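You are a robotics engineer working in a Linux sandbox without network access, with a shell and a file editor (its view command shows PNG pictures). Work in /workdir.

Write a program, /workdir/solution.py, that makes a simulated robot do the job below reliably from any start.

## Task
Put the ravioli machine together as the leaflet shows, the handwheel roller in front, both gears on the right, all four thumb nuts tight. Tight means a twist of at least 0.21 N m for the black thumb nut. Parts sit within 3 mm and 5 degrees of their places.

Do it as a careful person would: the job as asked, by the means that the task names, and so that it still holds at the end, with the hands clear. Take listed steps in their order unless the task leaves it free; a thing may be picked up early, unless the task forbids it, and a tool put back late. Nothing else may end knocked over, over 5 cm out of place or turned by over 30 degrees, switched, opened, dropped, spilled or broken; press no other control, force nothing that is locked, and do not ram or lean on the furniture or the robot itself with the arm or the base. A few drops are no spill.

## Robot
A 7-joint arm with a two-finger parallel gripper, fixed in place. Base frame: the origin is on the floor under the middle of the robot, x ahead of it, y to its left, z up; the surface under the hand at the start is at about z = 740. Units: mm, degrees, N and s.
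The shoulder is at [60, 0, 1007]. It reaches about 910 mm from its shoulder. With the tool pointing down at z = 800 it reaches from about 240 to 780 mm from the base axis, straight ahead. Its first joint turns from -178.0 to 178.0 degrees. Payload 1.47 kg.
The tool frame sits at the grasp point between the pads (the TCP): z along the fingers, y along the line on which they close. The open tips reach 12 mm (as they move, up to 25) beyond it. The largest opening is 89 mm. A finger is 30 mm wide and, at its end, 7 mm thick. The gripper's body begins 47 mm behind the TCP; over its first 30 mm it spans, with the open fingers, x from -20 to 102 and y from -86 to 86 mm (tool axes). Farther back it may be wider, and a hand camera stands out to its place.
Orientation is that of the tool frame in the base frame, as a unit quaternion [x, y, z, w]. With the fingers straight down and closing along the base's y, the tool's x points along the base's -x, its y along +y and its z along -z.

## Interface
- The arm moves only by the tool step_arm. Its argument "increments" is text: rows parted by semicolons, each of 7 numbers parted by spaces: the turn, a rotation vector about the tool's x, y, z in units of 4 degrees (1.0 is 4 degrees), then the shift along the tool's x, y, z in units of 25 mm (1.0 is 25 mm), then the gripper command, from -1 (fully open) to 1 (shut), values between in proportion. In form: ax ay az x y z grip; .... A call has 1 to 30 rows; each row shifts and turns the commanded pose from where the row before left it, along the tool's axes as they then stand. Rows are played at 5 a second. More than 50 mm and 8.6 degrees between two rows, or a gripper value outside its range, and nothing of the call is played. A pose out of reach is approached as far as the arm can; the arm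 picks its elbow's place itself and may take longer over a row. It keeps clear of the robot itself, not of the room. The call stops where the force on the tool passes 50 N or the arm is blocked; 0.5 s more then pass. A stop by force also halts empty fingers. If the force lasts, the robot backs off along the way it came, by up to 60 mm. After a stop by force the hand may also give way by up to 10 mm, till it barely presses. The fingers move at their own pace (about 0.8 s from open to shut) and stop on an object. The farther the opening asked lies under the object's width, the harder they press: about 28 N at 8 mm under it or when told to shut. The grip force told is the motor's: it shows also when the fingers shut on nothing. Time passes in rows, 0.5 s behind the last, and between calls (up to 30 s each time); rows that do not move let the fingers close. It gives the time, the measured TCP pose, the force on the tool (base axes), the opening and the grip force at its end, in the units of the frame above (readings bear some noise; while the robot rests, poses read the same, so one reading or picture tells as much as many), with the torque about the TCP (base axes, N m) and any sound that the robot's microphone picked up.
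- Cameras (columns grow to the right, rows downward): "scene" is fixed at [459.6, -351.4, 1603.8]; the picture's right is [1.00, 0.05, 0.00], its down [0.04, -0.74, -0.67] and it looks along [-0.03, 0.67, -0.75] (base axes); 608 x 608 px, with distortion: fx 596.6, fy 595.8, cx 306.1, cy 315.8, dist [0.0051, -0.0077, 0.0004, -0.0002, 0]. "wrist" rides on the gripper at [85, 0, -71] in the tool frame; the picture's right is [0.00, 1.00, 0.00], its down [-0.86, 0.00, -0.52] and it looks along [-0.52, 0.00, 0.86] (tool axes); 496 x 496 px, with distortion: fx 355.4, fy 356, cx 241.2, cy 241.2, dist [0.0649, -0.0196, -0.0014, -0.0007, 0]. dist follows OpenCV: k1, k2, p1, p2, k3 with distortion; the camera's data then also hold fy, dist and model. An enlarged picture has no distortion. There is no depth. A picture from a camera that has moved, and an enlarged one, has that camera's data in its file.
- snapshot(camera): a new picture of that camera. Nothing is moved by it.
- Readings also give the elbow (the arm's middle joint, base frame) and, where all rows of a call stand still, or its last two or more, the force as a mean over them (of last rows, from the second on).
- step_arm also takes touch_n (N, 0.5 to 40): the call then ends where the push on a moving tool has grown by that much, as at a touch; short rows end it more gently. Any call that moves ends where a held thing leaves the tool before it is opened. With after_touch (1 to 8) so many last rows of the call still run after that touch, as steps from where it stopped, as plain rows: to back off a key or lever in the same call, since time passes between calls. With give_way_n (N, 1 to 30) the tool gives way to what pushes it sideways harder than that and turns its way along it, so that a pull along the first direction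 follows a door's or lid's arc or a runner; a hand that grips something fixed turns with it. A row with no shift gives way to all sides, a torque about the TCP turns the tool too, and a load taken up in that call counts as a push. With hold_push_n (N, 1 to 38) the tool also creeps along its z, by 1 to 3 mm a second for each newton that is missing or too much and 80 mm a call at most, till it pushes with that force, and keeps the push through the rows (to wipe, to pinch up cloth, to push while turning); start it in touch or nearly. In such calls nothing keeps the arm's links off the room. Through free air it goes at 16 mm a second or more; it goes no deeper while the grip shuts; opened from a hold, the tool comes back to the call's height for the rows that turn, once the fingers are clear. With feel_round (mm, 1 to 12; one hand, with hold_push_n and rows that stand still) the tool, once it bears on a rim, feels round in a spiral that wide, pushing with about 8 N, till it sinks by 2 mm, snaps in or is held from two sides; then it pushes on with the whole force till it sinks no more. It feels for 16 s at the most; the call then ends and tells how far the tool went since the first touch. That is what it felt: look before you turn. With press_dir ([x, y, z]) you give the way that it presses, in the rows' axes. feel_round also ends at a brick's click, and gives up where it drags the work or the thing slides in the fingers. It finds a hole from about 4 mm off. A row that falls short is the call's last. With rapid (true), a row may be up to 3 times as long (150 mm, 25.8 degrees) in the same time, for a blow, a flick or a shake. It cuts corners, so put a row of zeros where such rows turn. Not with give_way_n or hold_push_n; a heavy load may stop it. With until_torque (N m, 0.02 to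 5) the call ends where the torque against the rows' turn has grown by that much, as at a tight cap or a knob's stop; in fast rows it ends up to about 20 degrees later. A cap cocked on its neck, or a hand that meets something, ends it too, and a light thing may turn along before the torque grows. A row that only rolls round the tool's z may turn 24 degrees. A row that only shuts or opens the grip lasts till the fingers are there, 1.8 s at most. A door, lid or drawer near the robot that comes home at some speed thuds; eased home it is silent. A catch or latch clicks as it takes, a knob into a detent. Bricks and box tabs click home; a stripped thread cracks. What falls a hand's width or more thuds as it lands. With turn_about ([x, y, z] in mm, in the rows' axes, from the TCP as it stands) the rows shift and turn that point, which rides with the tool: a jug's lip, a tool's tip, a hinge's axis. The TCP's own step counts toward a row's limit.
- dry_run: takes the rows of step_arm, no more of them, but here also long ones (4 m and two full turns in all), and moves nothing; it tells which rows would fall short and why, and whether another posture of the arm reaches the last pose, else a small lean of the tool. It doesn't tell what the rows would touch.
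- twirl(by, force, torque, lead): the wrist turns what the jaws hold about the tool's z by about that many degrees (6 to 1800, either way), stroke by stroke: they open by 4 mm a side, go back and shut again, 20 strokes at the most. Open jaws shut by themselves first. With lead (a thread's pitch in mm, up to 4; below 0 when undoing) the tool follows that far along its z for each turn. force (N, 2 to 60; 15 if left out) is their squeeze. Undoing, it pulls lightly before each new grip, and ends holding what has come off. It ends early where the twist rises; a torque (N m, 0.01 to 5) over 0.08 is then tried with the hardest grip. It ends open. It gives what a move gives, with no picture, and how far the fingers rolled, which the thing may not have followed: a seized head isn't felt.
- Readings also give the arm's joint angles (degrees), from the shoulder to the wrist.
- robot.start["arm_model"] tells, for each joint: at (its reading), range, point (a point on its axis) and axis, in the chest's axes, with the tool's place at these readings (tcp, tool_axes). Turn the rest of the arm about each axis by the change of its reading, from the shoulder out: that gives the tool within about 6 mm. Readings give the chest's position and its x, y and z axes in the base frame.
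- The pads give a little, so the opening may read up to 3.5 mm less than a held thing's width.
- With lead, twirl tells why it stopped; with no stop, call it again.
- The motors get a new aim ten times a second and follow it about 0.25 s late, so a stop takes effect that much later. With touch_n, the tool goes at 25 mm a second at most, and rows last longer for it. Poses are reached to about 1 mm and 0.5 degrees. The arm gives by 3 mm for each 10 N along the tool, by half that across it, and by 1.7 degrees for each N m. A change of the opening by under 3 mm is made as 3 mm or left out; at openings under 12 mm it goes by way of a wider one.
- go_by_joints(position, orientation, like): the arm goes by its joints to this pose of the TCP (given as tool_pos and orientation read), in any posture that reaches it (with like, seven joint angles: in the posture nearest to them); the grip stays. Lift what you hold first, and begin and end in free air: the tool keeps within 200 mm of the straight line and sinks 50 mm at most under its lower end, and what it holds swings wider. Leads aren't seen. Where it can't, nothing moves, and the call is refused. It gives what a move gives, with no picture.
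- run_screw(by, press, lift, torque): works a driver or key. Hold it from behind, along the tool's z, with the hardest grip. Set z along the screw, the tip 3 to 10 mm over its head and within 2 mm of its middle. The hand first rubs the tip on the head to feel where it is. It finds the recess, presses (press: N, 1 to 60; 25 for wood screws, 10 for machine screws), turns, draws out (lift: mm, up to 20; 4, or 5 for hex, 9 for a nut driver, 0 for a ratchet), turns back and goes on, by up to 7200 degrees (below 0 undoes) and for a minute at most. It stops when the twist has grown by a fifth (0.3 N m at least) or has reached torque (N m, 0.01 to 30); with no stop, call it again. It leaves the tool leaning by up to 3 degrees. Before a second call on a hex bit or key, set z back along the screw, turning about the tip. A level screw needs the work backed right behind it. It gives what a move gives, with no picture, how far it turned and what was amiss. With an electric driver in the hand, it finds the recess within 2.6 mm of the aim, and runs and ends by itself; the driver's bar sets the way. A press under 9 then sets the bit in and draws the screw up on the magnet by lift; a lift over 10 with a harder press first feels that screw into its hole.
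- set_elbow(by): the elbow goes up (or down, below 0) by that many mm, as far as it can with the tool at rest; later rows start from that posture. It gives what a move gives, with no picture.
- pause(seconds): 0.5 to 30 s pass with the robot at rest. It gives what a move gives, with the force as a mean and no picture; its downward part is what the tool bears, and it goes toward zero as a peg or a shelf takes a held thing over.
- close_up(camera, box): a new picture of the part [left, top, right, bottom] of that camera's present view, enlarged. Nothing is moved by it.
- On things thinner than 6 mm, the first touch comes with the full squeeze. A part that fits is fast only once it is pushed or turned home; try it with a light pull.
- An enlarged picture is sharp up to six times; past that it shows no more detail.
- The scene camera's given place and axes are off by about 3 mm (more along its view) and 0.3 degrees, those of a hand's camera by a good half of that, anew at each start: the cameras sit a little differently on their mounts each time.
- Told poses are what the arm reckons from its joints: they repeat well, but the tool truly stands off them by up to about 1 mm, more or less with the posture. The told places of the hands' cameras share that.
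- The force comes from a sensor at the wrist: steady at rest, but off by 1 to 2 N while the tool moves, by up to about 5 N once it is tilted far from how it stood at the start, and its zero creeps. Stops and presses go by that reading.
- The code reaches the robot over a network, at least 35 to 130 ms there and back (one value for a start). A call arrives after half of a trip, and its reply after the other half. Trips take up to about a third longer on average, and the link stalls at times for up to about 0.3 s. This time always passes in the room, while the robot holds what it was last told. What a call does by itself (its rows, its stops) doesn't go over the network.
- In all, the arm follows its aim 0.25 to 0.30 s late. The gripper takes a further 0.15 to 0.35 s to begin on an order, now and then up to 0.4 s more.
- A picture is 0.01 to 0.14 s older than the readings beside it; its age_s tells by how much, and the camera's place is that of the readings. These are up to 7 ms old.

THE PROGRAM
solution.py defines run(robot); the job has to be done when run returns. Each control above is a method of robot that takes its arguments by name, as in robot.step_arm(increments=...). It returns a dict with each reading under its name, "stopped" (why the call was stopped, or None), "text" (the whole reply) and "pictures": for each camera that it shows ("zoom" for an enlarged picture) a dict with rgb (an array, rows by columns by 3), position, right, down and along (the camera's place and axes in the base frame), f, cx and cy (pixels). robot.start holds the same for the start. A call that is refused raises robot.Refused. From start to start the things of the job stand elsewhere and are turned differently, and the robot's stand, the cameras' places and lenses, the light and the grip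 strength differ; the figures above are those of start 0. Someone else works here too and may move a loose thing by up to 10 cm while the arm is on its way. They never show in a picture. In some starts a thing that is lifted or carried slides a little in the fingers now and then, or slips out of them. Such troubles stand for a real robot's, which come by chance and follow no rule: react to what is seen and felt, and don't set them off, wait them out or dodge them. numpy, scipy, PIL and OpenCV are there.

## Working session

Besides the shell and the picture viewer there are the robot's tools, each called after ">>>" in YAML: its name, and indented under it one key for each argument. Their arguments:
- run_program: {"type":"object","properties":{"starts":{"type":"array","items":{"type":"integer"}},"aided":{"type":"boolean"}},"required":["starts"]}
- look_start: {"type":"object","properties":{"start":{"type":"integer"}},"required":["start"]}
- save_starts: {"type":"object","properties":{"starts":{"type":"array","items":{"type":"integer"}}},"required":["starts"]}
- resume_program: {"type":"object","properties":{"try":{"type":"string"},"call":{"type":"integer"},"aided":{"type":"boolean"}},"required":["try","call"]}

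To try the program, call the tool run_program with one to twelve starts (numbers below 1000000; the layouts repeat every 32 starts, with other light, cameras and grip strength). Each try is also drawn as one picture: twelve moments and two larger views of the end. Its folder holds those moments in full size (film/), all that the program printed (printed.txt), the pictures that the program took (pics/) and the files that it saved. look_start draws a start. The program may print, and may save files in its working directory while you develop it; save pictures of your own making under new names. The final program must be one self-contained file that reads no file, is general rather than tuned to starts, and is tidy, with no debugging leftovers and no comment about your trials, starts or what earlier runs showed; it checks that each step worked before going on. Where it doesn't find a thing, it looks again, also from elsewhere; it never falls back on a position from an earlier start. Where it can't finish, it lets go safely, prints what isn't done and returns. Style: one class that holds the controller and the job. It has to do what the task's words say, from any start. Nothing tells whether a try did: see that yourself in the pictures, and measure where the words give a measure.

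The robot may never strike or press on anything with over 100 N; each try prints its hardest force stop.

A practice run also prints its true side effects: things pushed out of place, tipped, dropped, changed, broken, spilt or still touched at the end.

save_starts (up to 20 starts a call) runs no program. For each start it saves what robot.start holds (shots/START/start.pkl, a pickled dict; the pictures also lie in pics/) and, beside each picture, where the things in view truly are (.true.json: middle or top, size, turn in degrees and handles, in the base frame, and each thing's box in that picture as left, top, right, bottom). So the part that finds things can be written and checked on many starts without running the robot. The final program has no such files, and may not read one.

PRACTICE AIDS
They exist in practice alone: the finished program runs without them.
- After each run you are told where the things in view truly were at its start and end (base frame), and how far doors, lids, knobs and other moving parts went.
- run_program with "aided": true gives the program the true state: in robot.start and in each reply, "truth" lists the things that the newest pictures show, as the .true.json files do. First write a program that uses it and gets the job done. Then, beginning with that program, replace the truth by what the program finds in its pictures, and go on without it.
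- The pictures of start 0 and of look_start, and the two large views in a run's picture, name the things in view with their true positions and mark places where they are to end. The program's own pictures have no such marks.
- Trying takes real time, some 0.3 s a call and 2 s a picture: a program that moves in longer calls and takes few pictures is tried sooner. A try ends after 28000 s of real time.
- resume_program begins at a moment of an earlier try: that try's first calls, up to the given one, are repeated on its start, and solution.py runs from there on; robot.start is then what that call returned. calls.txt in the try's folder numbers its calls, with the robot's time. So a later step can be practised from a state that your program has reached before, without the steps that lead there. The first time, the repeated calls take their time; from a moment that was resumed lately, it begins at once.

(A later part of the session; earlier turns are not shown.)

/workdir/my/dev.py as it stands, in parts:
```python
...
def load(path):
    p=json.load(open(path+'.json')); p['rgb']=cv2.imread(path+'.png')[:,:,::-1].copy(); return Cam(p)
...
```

```bash
cd /workdir; cat my/fit.py; cat my/f_frame.py; cat solution.py
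```

```text
"""dev-only parametric edge fitter for measuring dimensions"""
from dev import *
from scipy.ndimage import map_coordinates, gaussian_filter
import copy
def poly(pts,closed=True):
    pts=np.asarray(pts,float); q=np.roll(pts,-1,0)
    s=np.stack([pts,q],1); return s if closed else s[:-1]
def prism(prof,axis,a,b,lateral=True):
    def lift(t):
        P=np.asarray(prof,float); return np.insert(P,axis,t,axis=1)
    A,B=lift(a),lift(b)
    out=[poly(A),poly(B)]
    if lateral: out.append(np.stack([A,B],1))
    return np.concatenate(out)
def boxe(x0,x1,y0,y1,z0,z1): return prism([(x0,y0),(x1,y0),(x1,y1),(x0,y1)],2,z0,z1)
def circle(c,r,axis,n=24):
    t=np.linspace(0,2*np.pi,n,endpoint=False); k=1/np.cos(np.pi/n)**0.5
    P=np.insert(np.c_[np.cos(t),np.sin(t)]*r*k,axis,0,axis=1)+c
    return poly(P)
def sil(a,b,r,eye,r2=None):
    a=np.array(a,float);b=np.array(b,float);u=unit(b-a);e=eye-a;e=e-u*(e@u);d=np.linalg.norm(e);e/=d;w=np.cross(u,e)
    r2=r if r2 is None else r2
    out=[]
    for s in(1,-1):
        q=min(r/d,.99); n=e*q+s*w*np.sqrt(1-q*q); out.append([a+n*r,b+n*r2])
    return np.array(out)
def mirror(S,ax):
    T=S.copy(); T[...,ax]*=-1; return np.concatenate([S,T])
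def hidden(P,eye,boxes,eps=0.4):
    if not len(boxes): return np.zeros(len(P),bool)
    B=np.array(boxes,float).reshape(-1,3,2); B=np.sort(B,2); lo=B[:,:,0]+eps; hi=B[:,:,1]-eps
    d=(eye-P)[:,None,:]+1e-9
    t0=(lo-P[:,None])/d; t1=(hi-P[:,None])/d
    tn=np.minimum(t0,t1).max(2); tf=np.maximum(t0,t1).min(2)
    return ((tn<tf)&(tf>0)&(tn<1)).any(1)
def fixcam(c,he):
    c2=copy.copy(c); c2.pos=c.pos+c.R.T@he[:3]; c2.R=Rot.from_rotvec(np.radians(he[3:6])).as_matrix().T@c.R; return c2
def measure(img,uv,n,rad,sig):
    t=np.c_[-n[:,1],n[:,0]]
    s=np.arange(-rad-1,rad+1.01,0.5)
    prof=0
    for k in(-1.5,0,1.5):
        q=uv[:,None]+n[:,None]*s[None,:,None]+t[:,None]*k
        prof=prof+cv2.remap(img,q[...,0].astype('f4'),q[...,1].astype('f4'),cv2.INTER_LINEAR,borderMode=cv2.BORDER_REPLICATE)/3
    g=np.linalg.norm(prof[:,2:]-prof[:,:-2],axis=2); s=s[1:-1]
    pk=(g[:,1:-1]>=g[:,2:])&(g[:,1:-1]>g[:,:-2])
    sc=np.where(pk,np.sqrt(g[:,1:-1])*np.exp(-0.5*(s[1:-1]/sig)**2),0)
    i=sc.argmax(1)+1; r=np.arange(len(uv))
    a,b,c=g[r,i-1],g[r,i],g[r,i+1]
    off=s[i]+0.5*0.5*(a-c)/np.minimum(a-2*b+c,-1e-6)
    return off,np.where(sc.max(1)>0,b,0)
def fit(model,par,free,cams,he,free_he=False,rads=(8,5,3,2,2),percam=0.0,step=3.0,verbose=True,draw=None,half=-0.5):
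    par=dict(par); he=np.array(he,float); pc=np.zeros((len(cams),6))
    imgs=[cv2.GaussianBlur(c.rgb.astype('f4'),(0,0),0.8) for c in cams]
    def pts(par,c,idx=None):
        R=rz(par['yaw'])@ry(par.get('pitch',0))@rx(par.get('roll',0)); o=np.array([par['x'],par['y'],par['z']])
        eye=R.T@(c.pos-o)
        S,boxes=model(par,eye)
        if idx is None:
            L=np.linalg.norm(S[:,1]-S[:,0],axis=1); n=np.maximum(1,np.round(L/step)).astype(int)
            k=np.repeat(np.arange(len(S)),n); f=np.concatenate([(np.arange(m)+.5)/m for m in n])
            P=S[k,0]+(S[k,1]-S[k,0])*f[:,None]
            v=~hidden(P,eye,boxes)
            uv=c.proj(P@R.T+o)+half; H=c.rgb.shape[0]
            v&=(uv>6).all(1)&(uv<H-7).all(1)&(((P@R.T+o-c.pos)@c.R[2])>20)
            idx=(k[v],f[v])
        k,f=idx; d=S[k,1]-S[k,0]; P=S[k,0]+d*f[:,None]
        uv=c.proj(P@R.T+o)+half; t=c.proj((P+d*0.01)@R.T+o)+half-uv; t/=np.linalg.norm(t,axis=1,keepdims=True)+1e-12
        return uv,np.c_[-t[:,1],t[:,0]],idx
    nf=len(free); NV=nf+6+6*len(cams)
    for it,rad in enumerate(rads):
        Js=[];rs=[];ws=[];dbg=[]
        for ci,(c0,img) in enumerate(zip(cams,imgs)):
            c=fixcam(c0,he+pc[ci]); uv,n,idx=pts(par,c)
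            if not len(uv): dbg.append((uv,n,uv[:,0],uv[:,0])); continue
            off,g=measure(img,uv,n,rad,rad*0.7)
            J=np.zeros((len(uv),NV))
            for j,k in enumerate(free):
                p2=dict(par); p2[k]+=0.01; J[:,j]=((pts(p2,c,idx)[0]-uv)*n).sum(1)/0.01
            for j in range(6):
                h=he+pc[ci]; h[j]+=0.01; J[:,nf+6+6*ci+j]=J[:,nf+j]=((pts(par,fixcam(c0,h),idx)[0]-uv)*n).sum(1)/0.01
            Js.append(J);rs.append(off);ws.append(np.clip((g-1.5)/8,0,1));dbg.append((uv,n,off,g))
        J=np.vstack(Js);r=np.concatenate(rs);w0=np.concatenate(ws)
        lam=np.r_[np.full(nf,0.05),np.full(6,0.0 if free_he else 1e9)+[.3,.3,.3,20,20,20],np.tile(np.array([1,1,1,100,100,100])*(20/percam**2 if percam else 1e9),len(cams))]
        x0=np.r_[np.zeros(nf),he if free_he else np.zeros(6),pc.ravel()]
        x=np.zeros(NV)
        for k in range(8):
            e=r-J@x; w=w0/(1+(e/max(0.35,rad*0.6**k*0.5))**2)
            A=J.T@(J*w[:,None])+np.diag(lam); x=np.linalg.solve(A,J.T@(w*r)-lam*x0)
        for j,k in enumerate(free): par[k]+=x[j]
        he+=x[nf:nf+6]; pc+=x[nf+6:].reshape(-1,6)
    if verbose:
        sd=np.sqrt(np.diag(np.linalg.inv(A)))
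        print('med|e|',np.median(np.abs(e[w0>.5])).round(2),'n',len(e),'he',he)
        print(' '.join(f'{k}={par[k]:.2f}(±{sd[j]:.2f})' for j,k in enumerate(free)))
        if percam: print(pc)
    if draw:
        tiles=[]
        for c,(uv,n,off,g) in zip(cams,dbg):
            im=cv2.resize(c.rgb,None,fx=1.5,fy=1.5,interpolation=cv2.INTER_CUBIC)
            for u,o,gg in zip(uv,off,g):
                cv2.circle(im,tuple(np.round(((u+.5)*1.5-.5)*16).astype(int)),14,(0,255,0) if abs(o)<1 and gg>3 else (0,255,255),-1,cv2.LINE_AA,4)
            tiles.append(cv2.resize(im,(744,744)))
        while len(tiles)%2: tiles.append(np.zeros_like(tiles[0]))
        cv2.imwrite(draw,np.vstack([np.hstack(tiles[i:i+2]) for i in range(0,min(4,len(tiles)),2)])[:,:,::-1])
    return par,he
def V(*ids,run='005_start6'):
    import glob
    return [load(glob.glob(f'/workdir/runs/{run}/v{i:02d}_*.png')[0][:-4]) for i in ids]
def rect(c,par,he,axis,val,r0,r1,scale=6,grid=5,half=-0.5):
    "rectify onto the plane axis=val of the part; r0,r1 ranges of the other two axes"
    c=fixcam(c,np.asarray(he,float))
    R=rz(par['yaw'])@ry(par.get('pitch',0))@rx(par.get('roll',0)); o=np.array([par['x'],par['y'],par['z']])
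    a=np.arange(r0[0],r0[1],1/scale); b=np.arange(r1[1],r1[0],-1/scale)
    A,B=np.meshgrid(a,b); P=np.insert(np.stack([A,B],-1),axis,val,axis=2)
    uv=(c.proj(P@R.T+o)+half).astype('f4')
    im=cv2.remap(c.rgb,uv[...,0],uv[...,1],cv2.INTER_CUBIC)
    im=(255*(im/255.)**0.7).astype('u1')
    ov=im.copy()
    for v in np.arange(np.ceil(r0[0]/grid)*grid,r0[1],grid):
        x=int(round((v-r0[0])*scale)); cv2.line(ov,(x,0),(x,9999),(0,255,255),1); cv2.putText(im,'%g'%v,(x+2,12),0,0.4,(255,255,255),1)
    for v in np.arange(np.ceil(r1[0]/grid)*grid,r1[1],grid):
        y=int(round((r1[1]-v)*scale)); cv2.line(ov,(0,y),(9999,y),(0,255,255),1); cv2.putText(im,'%g'%v,(2,y-2),0,0.4,(255,255,255),1)
    return cv2.addWeighted(im,0.7,ov,0.3,0)
def show(ims,name='a.png',vert=False):
    if vert:
        w=max(i.shape[1] for i in ims); M=np.vstack([np.pad(i,((0,4),(0,w-i.shape[1]),(0,0))) for i in ims])
    else:
        h=max(i.shape[0] for i in ims); M=np.hstack([np.pad(i,((0,h-i.shape[0]),(0,4),(0,0))) for i in ims])
    cv2.imwrite('/workdir/my/'+name,M[:,:,::-1]); return M
from fit import *
def frame(p,eye):
    g=type('g',(),p)
    half=[(g.py,g.bt),(g.py,g.H),(g.yc+g.w/2+g.cy,g.H),(g.yc+g.w/2,g.H-g.cz),(g.yc+g.w/2,g.zs),(g.yc-g.w/2,g.zs),(g.yc-g.w/2,g.H-g.cz),(g.yc-g.w/2-g.cy,g.H)]
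    prof=half+[(-y,z) for y,z in half[::-1]]
    S=[mirror(prism(prof,0,g.xi,g.xo),0),boxe(-g.bx,g.bx,-g.by,g.by,0,g.bt)]
    B=[(-g.bx,g.bx,-g.by,g.by,-5,g.bt)]
    for s in(1,-1):
        B+=[(s*g.xi,s*g.xo,-g.py,g.py,0,g.zs),(s*g.xi,s*g.xo,-g.yc+g.w/2+.5,g.yc-g.w/2-.5,0,g.H)]
        for t in(1,-1):
            B+=[(s*g.xi,s*g.xo,t*(g.yc+g.w/2+.5),t*g.py,0,g.H)]
            c=np.array([s*g.sx,t*g.sy,0])
            S+=[sil(c+[0,0,g.H+13],c+[0,0,g.sh-2],g.sr,eye),circle(c+[0,0,g.sh],g.st,2,12)]
            B+=[(c[0]-3.3,c[0]+3.3,c[1]-3.3,c[1]+3.3,0,g.sh-1)]
            for u in(1,-1):
                y0=t*g.gy+u*g.gw/2; y1=t*g.gy+u*g.go/2
                S+=[boxe(s*g.gx,s*g.xi,y0,y1,g.gz,g.gt)]; B+=[(s*g.gx,s*g.xo,y0,y1,g.gz,g.gt)]
        b=(s*g.rx0,s*g.rx1,-g.rxl,g.rxl,g.bt,g.rh); S+=[boxe(*b)];B+=[b]
        b=(-g.ryl,g.ryl,s*g.ry0,s*g.ry1,g.bt,g.rh); S+=[boxe(*b)];B+=[b]
    return np.concatenate(S),B
par=dict(x=548,y=55,z=740,yaw=-90,py=75,bt=8,H=118,yc=25,w=25,cy=1.5,cz=4,zs=74,xi=77,xo=93,bx=100,by=84,sx=85,sy=62,sh=146,sr=4,st=2.8,gy=58,gw=5,go=11,gx=71,gz=60,gt=112,rx0=66,rx1=70,rxl=48,rh=13,ryl=62,ry0=76,ry1=80)
if __name__=='__main__':
    cams=[load('/workdir/runs/004_start6/pics/%03d_zoom'%i) for i in (9,14,19,24)]
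    par,he=fit(frame,par,['x','y','yaw'],cams,np.zeros(6),rads=(14,10,6),draw='/workdir/my/a.png')
import sys; sys.path.insert(0,'/workdir/my')
from dev import *
def run(robot):
    a=Arm(robot)
    sc=Cam(robot.start['pictures']['scene'])
    p=np.array([520,-120,1080.]); v=unit(p-sc.pos); z=unit(np.array([0,0,-1.])+v*v[2])
    n=[0]
    def shot(off,size,name):
        T=a.p+a.R@np.array(off,float); uv=sc.proj(T); h=sc.f*size/2/np.linalg.norm(T-sc.pos)
        c=a.zoom([uv[0]-h,uv[1]-h,uv[0]+h,uv[1]+h],'scene'); keep(a,c,f'v{n[0]:02d}_{name}'); n[0]+=1
    for ang in (0,90,-90):
        x=Rot.from_rotvec(z*np.radians(ang)).apply(v); R=np.array([x,np.cross(z,x),z]).T
        r=jgo(a,p,R); print(a.dt,a.err0,a.err,a.q,r['joint angles'])
        shot([20,0,-110],340,'all')
        for g in ((-1,-0.2,0.4,1) if ang==0 else (-1,1)):
            r=a.grip(g,1); print(g,r['opening'],r['time_s'],r['gripper_force']); r=a.grip(g,3); print(g,r['opening'],r['time_s'],r['gripper_force'])
            shot([0 if ang==0 else 35,0,-40],200,'fing')
            if ang==0: c=a.snap(); keep(a,c,f'v{n[0]:02d}_wrist','wrist'); n[0]+=1
        a.grip(-1)
    for g in (-0.8,-0.6,-0.4,-0.2,0,0.2,0.4,0.6,0.7,0.8,0.9,1,0.9,0.8,0.7,0.6,0.4):
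        r=a.grip(g,1); print(g,r['opening'],r['time_s'],r['gripper_force'])
```

View /workdir/start0/pics/000_scene.png

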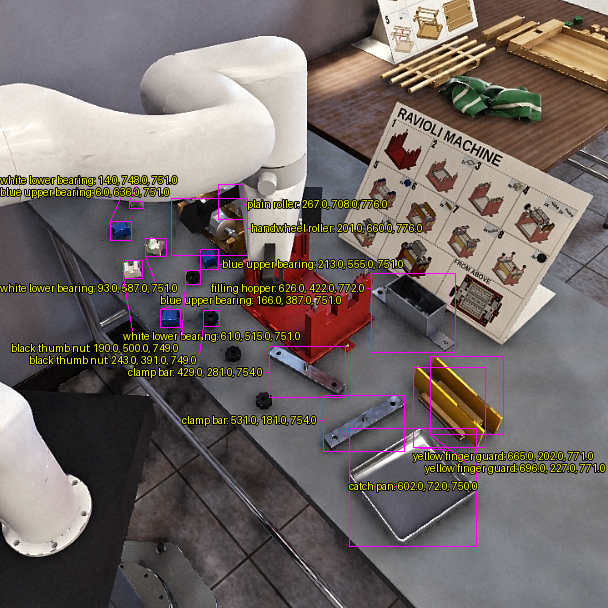

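View /workdir/start0/pics/000_wrist.png

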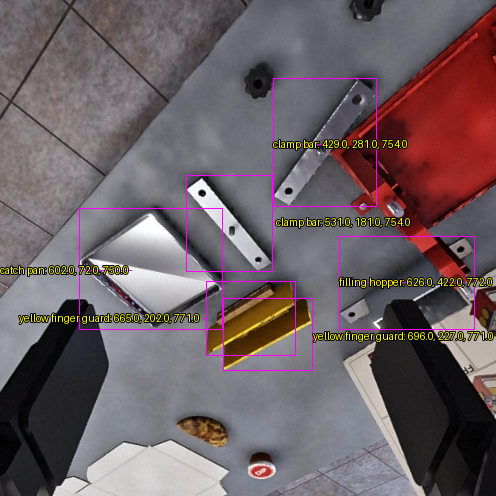

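```bash
cd /workdir; ls runs/002_start2 runs/002_start2/pics runs/004_start6 runs/004_start6/pics runs/005_start6 | head -150; cat shots/0/pics/*scene.true.json | head -60; ls shots/0 shots/0/pics
```

```text
runs/002_start2:
calls.txt
film
film.png
pics
printed.txt
solution.py

runs/002_start2/pics:
000_scene.json
000_scene.png
000_wrist.json
000_wrist.png
001_zoom.json
001_zoom.png
002_zoom.json
002_zoom.png
003_zoom.json
003_zoom.png
004_zoom.json
004_zoom.png
005_zoom.json
005_zoom.png
006_zoom.json
006_zoom.png
007_zoom.json
007_zoom.png
008_zoom.json
008_zoom.png
009_zoom.json
009_zoom.png
010_zoom.json
010_zoom.png
011_zoom.json
011_zoom.png
012_zoom.json
012_zoom.png
013_zoom.json
013_zoom.png
014_zoom.json
014_zoom.png
015_zoom.json
015_zoom.png
016_zoom.json
016_zoom.png

runs/004_start6:
calls.txt
film
film.png
pics
printed.txt
solution.py

runs/004_start6/pics:
000_scene.json
000_scene.png
000_wrist.json
000_wrist.png
008_wrist.json
008_wrist.png
009_zoom.json
009_zoom.png
013_wrist.json
013_wrist.png
014_zoom.json
014_zoom.png
018_wrist.json
018_wrist.png
019_zoom.json
019_zoom.png
023_wrist.json
023_wrist.png
024_zoom.json
024_zoom.png

runs/005_start6:
calls.txt
film
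film.png
pics
printed.txt
solution.py
v00_frame.json
v00_frame.png
v01_frame.json
v01_frame.png
v02_frame.json
v02_frame.png
v03_frame.json
v03_frame.png
v04_frame.json
v04_frame.png
v05_frameL.json
v05_frameL.png
v06_frameL.json
v06_frameL.png
v07_frameL.json
v07_frameL.png
v08_frameR.json
v08_frameR.png
v09_frameR.json
v09_frameR.png
v10_frameR.json
v10_frameR.png
v11_white.json
v11_white.png
v12_white.json
v12_white.png
v13_white.json
v13_white.png
v14_blue.json
v14_blue.png
v15_blue.json
v15_blue.png
v16_blue.json
v16_blue.png
v17_rollers.json
v17_rollers.png
v18_rollers.json
v18_rollers.png
v19_rollers.json
v19_rollers.png
v20_rollers.json
v20_rollers.png
v21_rollers.json
v21_rollers.png
v22_rollers.json
v22_rollers.png
v23_hopper.json
v23_hopper.png
v24_hopper.json
v24_hopper.png
v25_hopper.json
v25_hopper.png
v26_guards.json
v26_guards.png
v27_guards.json
v27_guards.png
v28_guards.json
v28_guards.png
v29_bar.json
v29_bar.png
v30_bar.json
v30_bar.png
v31_bar.json
v31_bar.png
v32_pan.json
v32_pan.png
v33_pan.json
{"time_s": 0.0, "things": [{"name": "white lower bearing", "centre": [93.0, 587.0, 751.0], "size": [25.0, 33.0, 22.0], "yaw": -107.0, "tilt": 0, "foot_top_z": [740.0, 762.0], "box": [145, 238, 166, 256]}, {"name": "blue upper bearing", "centre": [166.0, 387.0, 751.0], "size": [25.0, 33.0, 22.0], "yaw": -83.0, "tilt": 0, "foot_top_z": [740.0, 762.0], "box": [160, 309, 180, 327]}, {"name": "blue upper bearing", "centre": [6.0, 636.0, 751.0], "size": [25.0, 33.0, 22.0], "yaw": -54.0, "tilt": 0, "foot_top_z": [740.0, 762.0], "box": [110, 221, 131, 240]}, {"name": "white lower bearing", "centre": [14.0, 748.0, 751.0], "size": [25.0, 33.0, 22.0], "yaw": 5.0, "tilt": 0, "foot_top_z": [740.0, 762.0], "box": [129, 201, 143, 208]}, {"name": "blue upper bearing", "centre":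 [213.0, 555.0, 751.0], "size": [25.0, 33.0, 22.0], "yaw": 25.0, "tilt": 0, "foot_top_z": [740.0, 762.0], "box": [200, 249, 218, 269]}, {"name": "white lower bearing", "centre": [61.0, 515.0, 751.0], "size": [25.0, 33.0, 22.0], "yaw": 107.0, "tilt": 0, "foot_top_z": [740.0, 762.0], "box": [123, 260, 142, 278]}, {"name": "handwheel roller", "centre": [201.0, 660.0, 776.0], "size": [242.0, 52.0, 52.0], "yaw": -44.0, "tilt": 2, "foot_top_z": [749.0, 803.0], "box": [171, 198, 247, 255]}, {"name": "plain roller", "centre": [267.0, 708.0, 776.0], "size": [213.0, 52.0, 52.0], "yaw": -44.0, "tilt": 2, "foot_top_z": [749.0, 803.0], "box": [218, 184, 243, 219]}, {"name": "catch pan", "centre": [602.0, 72.0, 750.0], "size": [130.0, 150.0, 20.0], "yaw": -54.0, "tilt": 0, "foot_top_z": [740.0, 760.0], "box": [349, 428, 476, 546]}, {"name": "yellow finger guard", "centre": [665.0, 202.0, 771.0], "size": [152.0, 4.0, 50.0], "yaw": -52.0, "tilt": 0, "foot_top_z": [746.0, 796.0], "box": [413, 367, 485, 447]}, {"name": "clamp bar", "centre": [429.0, 281.0, 754.0], "size": [24.0, 150.0, 28.0], "yaw": 58.0, "tilt": 0, "foot_top_z": [740.0, 768.0], "box": [269, 346, 345, 397]}, {"name": "yellow finger guard", "centre": [696.0, 227.0, 771.0], "size": [152.0, 4.0, 50.0], "yaw": -52.0, "tilt": 0, "foot_top_z": [746.0, 796.0], "box": [430, 356, 503, 434]}, {"name": "clamp bar", "centre": [531.0, 181.0, 754.0], "size": [24.0, 150.0, 28.0], "yaw": -54.0, "tilt": 0, "foot_top_z": [740.0, 768.0], "box": [323, 395, 404, 451]}, {"name": "filling hopper", "centre": [626.0, 422.0, 772.0], "size": [194.0, 56.0, 65.0], "yaw": 133.0, "tilt": 0, "foot_top_z": [740.0, 805.0], "box": [371, 273, 455, 352]}, {"name": "black thumb nut", "centre": [190.0, 500.0, 749.0], "size": [29.0, 29.0, 19.0], "yaw": -165.0,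 "tilt": 0, "foot_top_z": [740.0, 759.0], "box": [185, 270, 200, 284]}, {"name": "black thumb nut", "centre": [243.0, 391.0, 749.0], "size": [29.0, 29.0, 19.0], "yaw": -70.0, "tilt": 0, "foot_top_z": [740.0, 759.0], "box": [203, 310, 219, 326]}]}shots/0:
pics
start.pkl

shots/0/pics:
000_scene.json
000_scene.png
000_scene.true.json
000_wrist.json
000_wrist.png
000_wrist.true.json
```

```bash
cd /workdir; python3 -c "
import pickle
s=pickle.load(open('shots/0/start.pkl','rb'))
for k,v in s.items():
    if k=='pictures':
        for c,p in v.items(): print(c,{a:(b if a!='rgb' else b.shape) for a,b in p.items()})
    else: print(k,':',v)
"; cat my/f_parts.py
```

```text
stopped : None
text : time_s: 0.0
tool_pos: [394.4, 192.5, 1077.3]
orientation: [0.0, 1.0, 0.0, -0.001]
wrist_force: [0.0, 0.0, 0.0]
torque: [0.0, 0.0, 0.0]
opening: 89.0
gripper_force: 0.0
joint angles: [66.7, -21.3, -30.1, 116.8, -10.5, 82.0, -140.2]
elbow: [59.0, -68.9, 1296.2]
chest position: [-0.1, 0.1, 1007.0]
chest axes: [[1.0, 0.0002, 0.0], [-0.0002, 1.0, 0.0], [0.0, 0.0, 1.0]]
time_s : 0.0
tool_pos : [394.4, 192.5, 1077.3]
orientation : [0.0, 1.0, 0.0, -0.001]
wrist_force : [0.0, 0.0, 0.0]
torque : [0.0, 0.0, 0.0]
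opening : 89.0
gripper_force : 0.0
joint angles : [66.7, -21.3, -30.1, 116.8, -10.5, 82.0, -140.2]
elbow : [59.0, -68.9, 1296.2]
chest position : [-0.1, 0.1, 1007.0]
chest axes : [[1.0, 0.0002, 0.0], [-0.0002, 1.0, 0.0], [0.0, 0.0, 1.0]]
scene {'position': array([ 459.6, -351.4, 1603.8]), 'right': array([0.9987, 0.0505, 0.    ]), 'down': array([ 0.0376, -0.7444, -0.6667]), 'along': array([-0.0336,  0.6659, -0.7453]), 'f': 596.6, 'cx': 306.1, 'cy': 315.8, 'fy': 595.8, 'dist': array([ 0.0051, -0.0077,  0.0004, -0.0002,  0.    ]), 'model': 'radial', 'age_s': 0.129, 'rgb': (608, 608, 3)}
wrist {'position': array([ 308.8,  191.5, 1149. ]), 'right': array([ 2.4e-03,  1.0e+00, -3.0e-04]), 'down': array([ 0.8564, -0.0019,  0.5161]), 'along': array([ 0.5161, -0.0015, -0.8565]), 'f': 355.4, 'cx': 241.2, 'cy': 241.2, 'fy': 356.0, 'dist': array([ 0.0649, -0.0196, -0.0014, -0.0007,  0.    ]), 'model': 'radial', 'age_s': 0.118, 'rgb': (496, 496, 3)}
arm_model : {'at': [66.71, -21.33, -30.13, 116.83, -10.52, 82.03, -140.16], 'range': [[-175.0, 175.0], [-116.0, 118.0], [-175.0, 175.0], [-3.0, 181.0], [-175.0, 175.0], [-95.0, 178.0], [-175.0, 175.0]], 'point': [[60.0, 0.0, 0.0], [60.0, 0.0, 0.0], [17.9, -97.9, 272.9], [58.8, -69.5, 289.4], [336.6, 143.5, 317.0], [336.6, 143.5, 317.0], [394.8, 192.3, 220.0]], 'axis': [[0.0, 0.0, 1.0], [-0.9185, 0.3953, 0.0], [-0.1438, -0.3342, 0.9315], [-0.6096, 0.7714, 0.1826], [0.7606, 0.6341, -0.1396], [-0.6401, 0.7683, 0.0019], [-0.002, 0.0009, -1.0]], 'slides': [False, False, False, False, False, False, False], 'tcp': [394.5, 192.4, 70.2], 'tool_axes': [[-1.0, 0.0007, 0.002], [0.0007, 1.0, 0.0009], [-0.002, 0.0009, -1.0]]}
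from fit import *
def ns(p): return type('g',(),p)
def bearing(p,eye):
    g=ns(p)
    prof=[(g.a,g.b),(g.i,g.b),(g.i,g.c),(-g.i,g.c),(-g.i,g.b),(-g.a,g.b)]
    prof=prof+[(-x,-y) for x,y in prof]
    S=[poly([(x,y,g.h) for x,y in prof]),np.array([[(x,y,4),(x,y,g.h)] for x,y in prof])]
    S+=[np.array([[(s*g.a,-g.c,0),(s*g.a,g.c,0)] for s in(1,-1)])]
    B=[(-g.a,g.a,-g.c,g.c,0,g.h),(g.i,g.a,-g.b,g.b,0,g.h),(-g.i,-g.a,-g.b,g.b,0,g.h)]
    return np.concatenate(S),B
def bar(p,eye):
    g=ns(p)
    S=[boxe(-g.a,g.a,-g.b,g.b,0,g.h),circle([0,g.hy,g.h],g.r,2),circle([0,-g.hy,g.h],g.r,2),sil([0,0,g.h+1],[0,0,g.ph-4],g.pr,eye),circle([0,0,g.ph],g.pt,2,12)]
    return np.concatenate(S),[(-g.a,g.a,-g.b,g.b,0,g.h),(-3,3,-3,3,0,g.ph-1)]
def hopper(p,eye):
    g=ns(p)
    S=[poly([(g.a,g.b,g.h),(-g.a,g.b,g.h),(-g.a,-g.b,g.h),(g.a,-g.b,g.h)]),poly([(g.ai,g.bi,g.h),(-g.ai,g.bi,g.h),(-g.ai,-g.bi,g.h),(g.ai,-g.bi,g.h)])]
    B=[(-g.a,g.a,-g.bb,g.bb,0,g.h),(-g.a,g.a,-g.b+5,g.b-5,40,g.h),(-g.L,g.L,-g.w,g.w,0,g.t)]
    for s in(1,-1):
        S+=[poly([(s*(g.a+3),g.w,g.t),(s*g.L,g.w,g.t),(s*g.L,-g.w,g.t),(s*(g.a+3),-g.w,g.t)],False),circle([s*g.hx,0,g.t],g.r,2)]
        S+=[np.array([[(s*g.a,t*g.b,g.h),(s*g.a,t*g.bb,0)] for t in(1,-1)])]
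    return np.concatenate(S),B
def guard(p,eye):
    g=ns(p); b=(-g.a,g.a,-g.t,g.t,g.z0,g.h)
    return boxe(*b),[b,(-45,45,-8,8,0,20)]
def pan(p,eye):
    g=ns(p); S=[]
    for a,b,z in((g.a,g.b,g.h),):
        S+=[[(s*a,-b+9,z),(s*a,b-9,z)] for s in(1,-1)]+[[(-a+9,s*b,z),(a-9,s*b,z)] for s in(1,-1)]
    return np.array(S,float),[]
if __name__=='__main__':
    _,he=pickle.load(open('frame2.pkl','rb'))
    def go(name,model,par,ids,fixed=('z',),rads=(10,6,4)):
        print(name); cams=V(*ids)
        par,_=fit(model,par,['x','y','yaw'],cams,he,rads=rads,step=1.5,verbose=False)
        par,_=fit(model,par,[k for k in par if k not in fixed],cams,he,rads=(5,4,3,3),percam=0.5,step=1.5,draw=name+'.png')
        pickle.dump(par,open(name+'.pkl','wb'))
    go('white',bearing,dict(x=392,y=516,z=740,yaw=-4,a=12.5,b=16.5,i=8.5,c=13,h=22),(12,13),rads=(16,10,6))
    go('blue',bearing,dict(x=549,y=553,z=740,yaw=-67,a=12.5,b=16.5,i=8.5,c=13,h=22),(16,),fixed=('z','h'),rads=(16,10,6))
    go('bar',bar,dict(x=432,y=-284,z=740,yaw=-58,a=12,b=75,h=12,hy=60,r=5,ph=28,pr=4,pt=2),(29,30,31))
    go('hopper',hopper,dict(x=664,y=-44,z=740,yaw=84,a=55,b=28,ai=53,bi=26,h=65,bb=16,L=97,w=14,t=3,hx=85,r=5),(23,24,25))
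    go('guard',guard,dict(x=614,y=-253,z=740,yaw=-104,a=76,t=2,h=56,z0=10),(26,27,28),fixed=('z','z0'))
    go('pan',pan,dict(x=514,y=-460,z=740,yaw=-55,a=65,b=75,h=20),(32,33))
```

```bash
cd /workdir/my; cat mont.py; python3 mont.py a.png 4 400 ../runs/002_start2/pics/0{01,02,03,04,05,06,07,08,09,10,11,12}_zoom.png
```

```text
import sys
from PIL import Image
def mont(out, files, cols=2, size=None):
    ims=[Image.open(f).convert('RGB') for f in files]
    if size: ims=[i.resize((size,int(size*i.height/i.width)),Image.LANCZOS) for i in ims]
    w=max(i.width for i in ims); h=max(i.height for i in ims)
    rows=(len(ims)+cols-1)//cols
    M=Image.new('RGB',(w*cols,h*rows))
    for k,i in enumerate(ims): M.paste(i,((k%cols)*w,(k//cols)*h))
    M.save(out)
if __name__=='__main__':
    mont(sys.argv[1], sys.argv[4:], int(sys.argv[2]), int(sys.argv[3]) or None)
```

View /workdir/my/a.png

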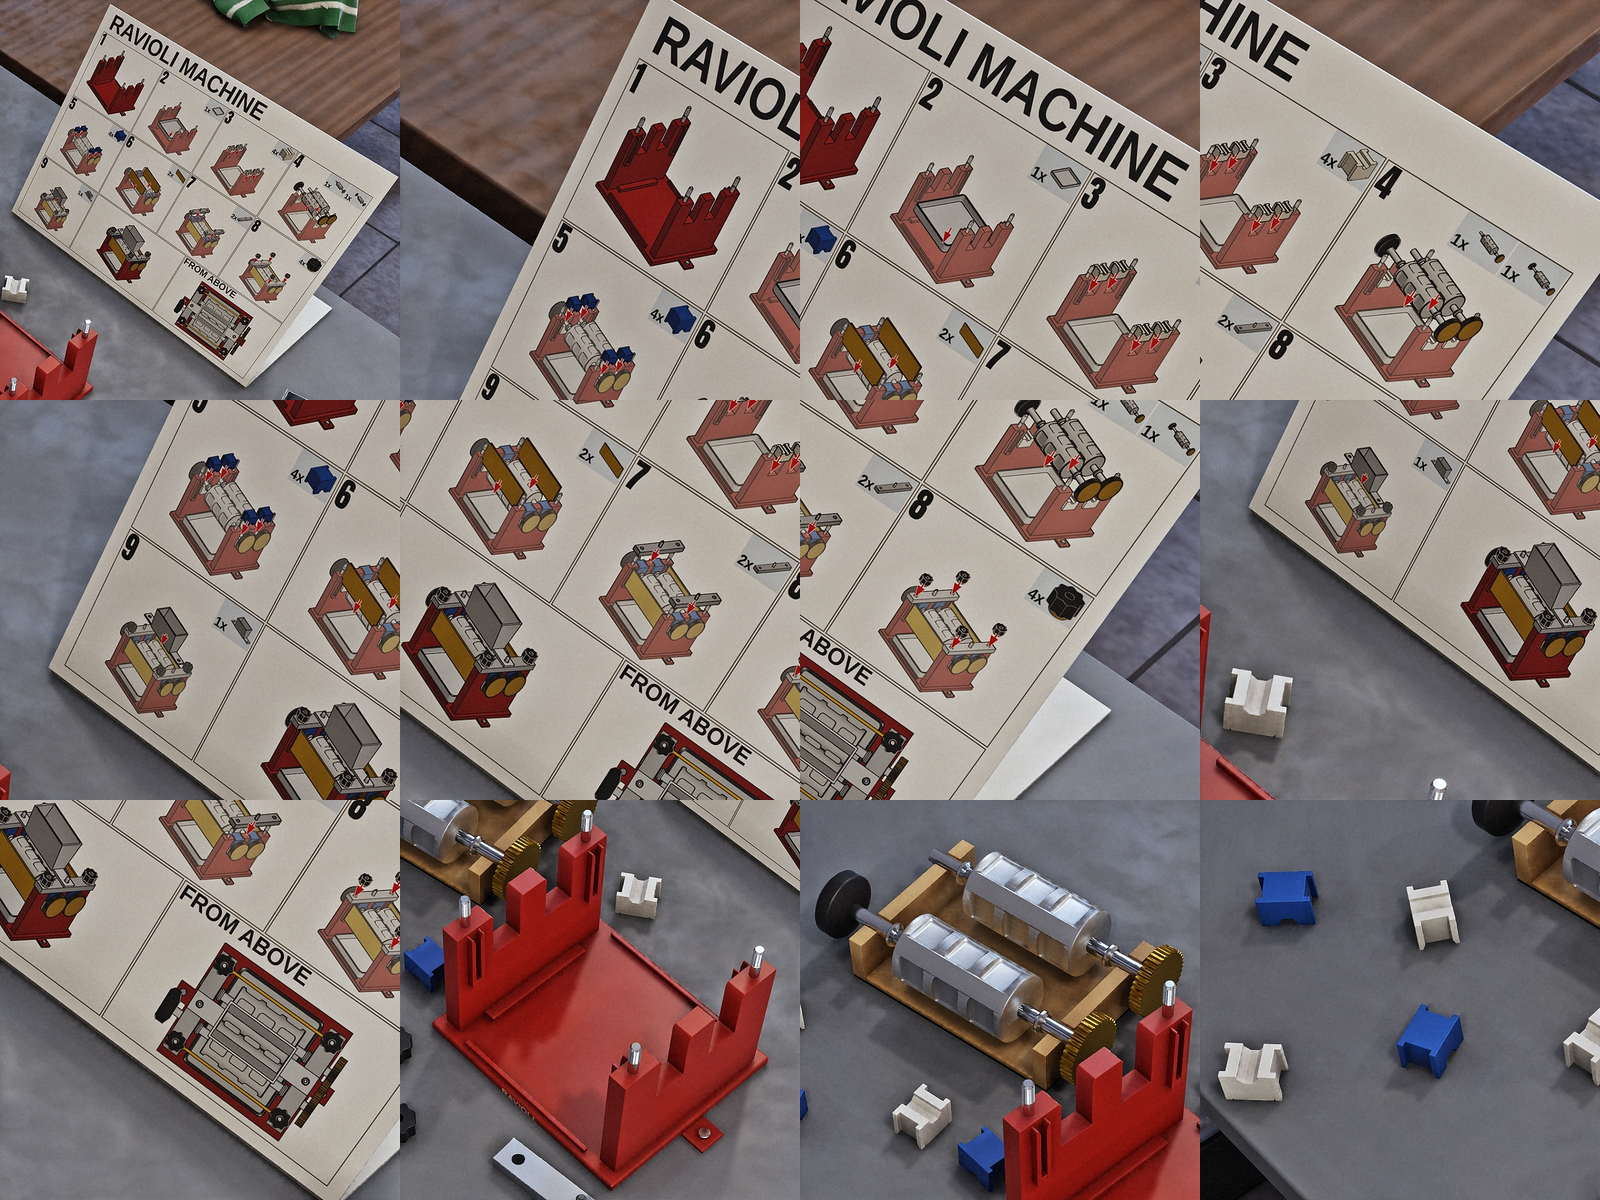

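```bash
cd /workdir/my; python3 mont.py a.png 4 420 $(for i in 0 1 2 3 4 5 6 7 8 9 10 11 12 13 14 15; do echo ../shots/$i/pics/000_scene.png; done); python3 mont.py b.png 4 400 $(for i in 0 1 2 3 4 5 6 7 8 9 10 11 12 13 14 15; do echo ../shots/$i/pics/000_wrist.png; done)
```

```text
(no output)
```

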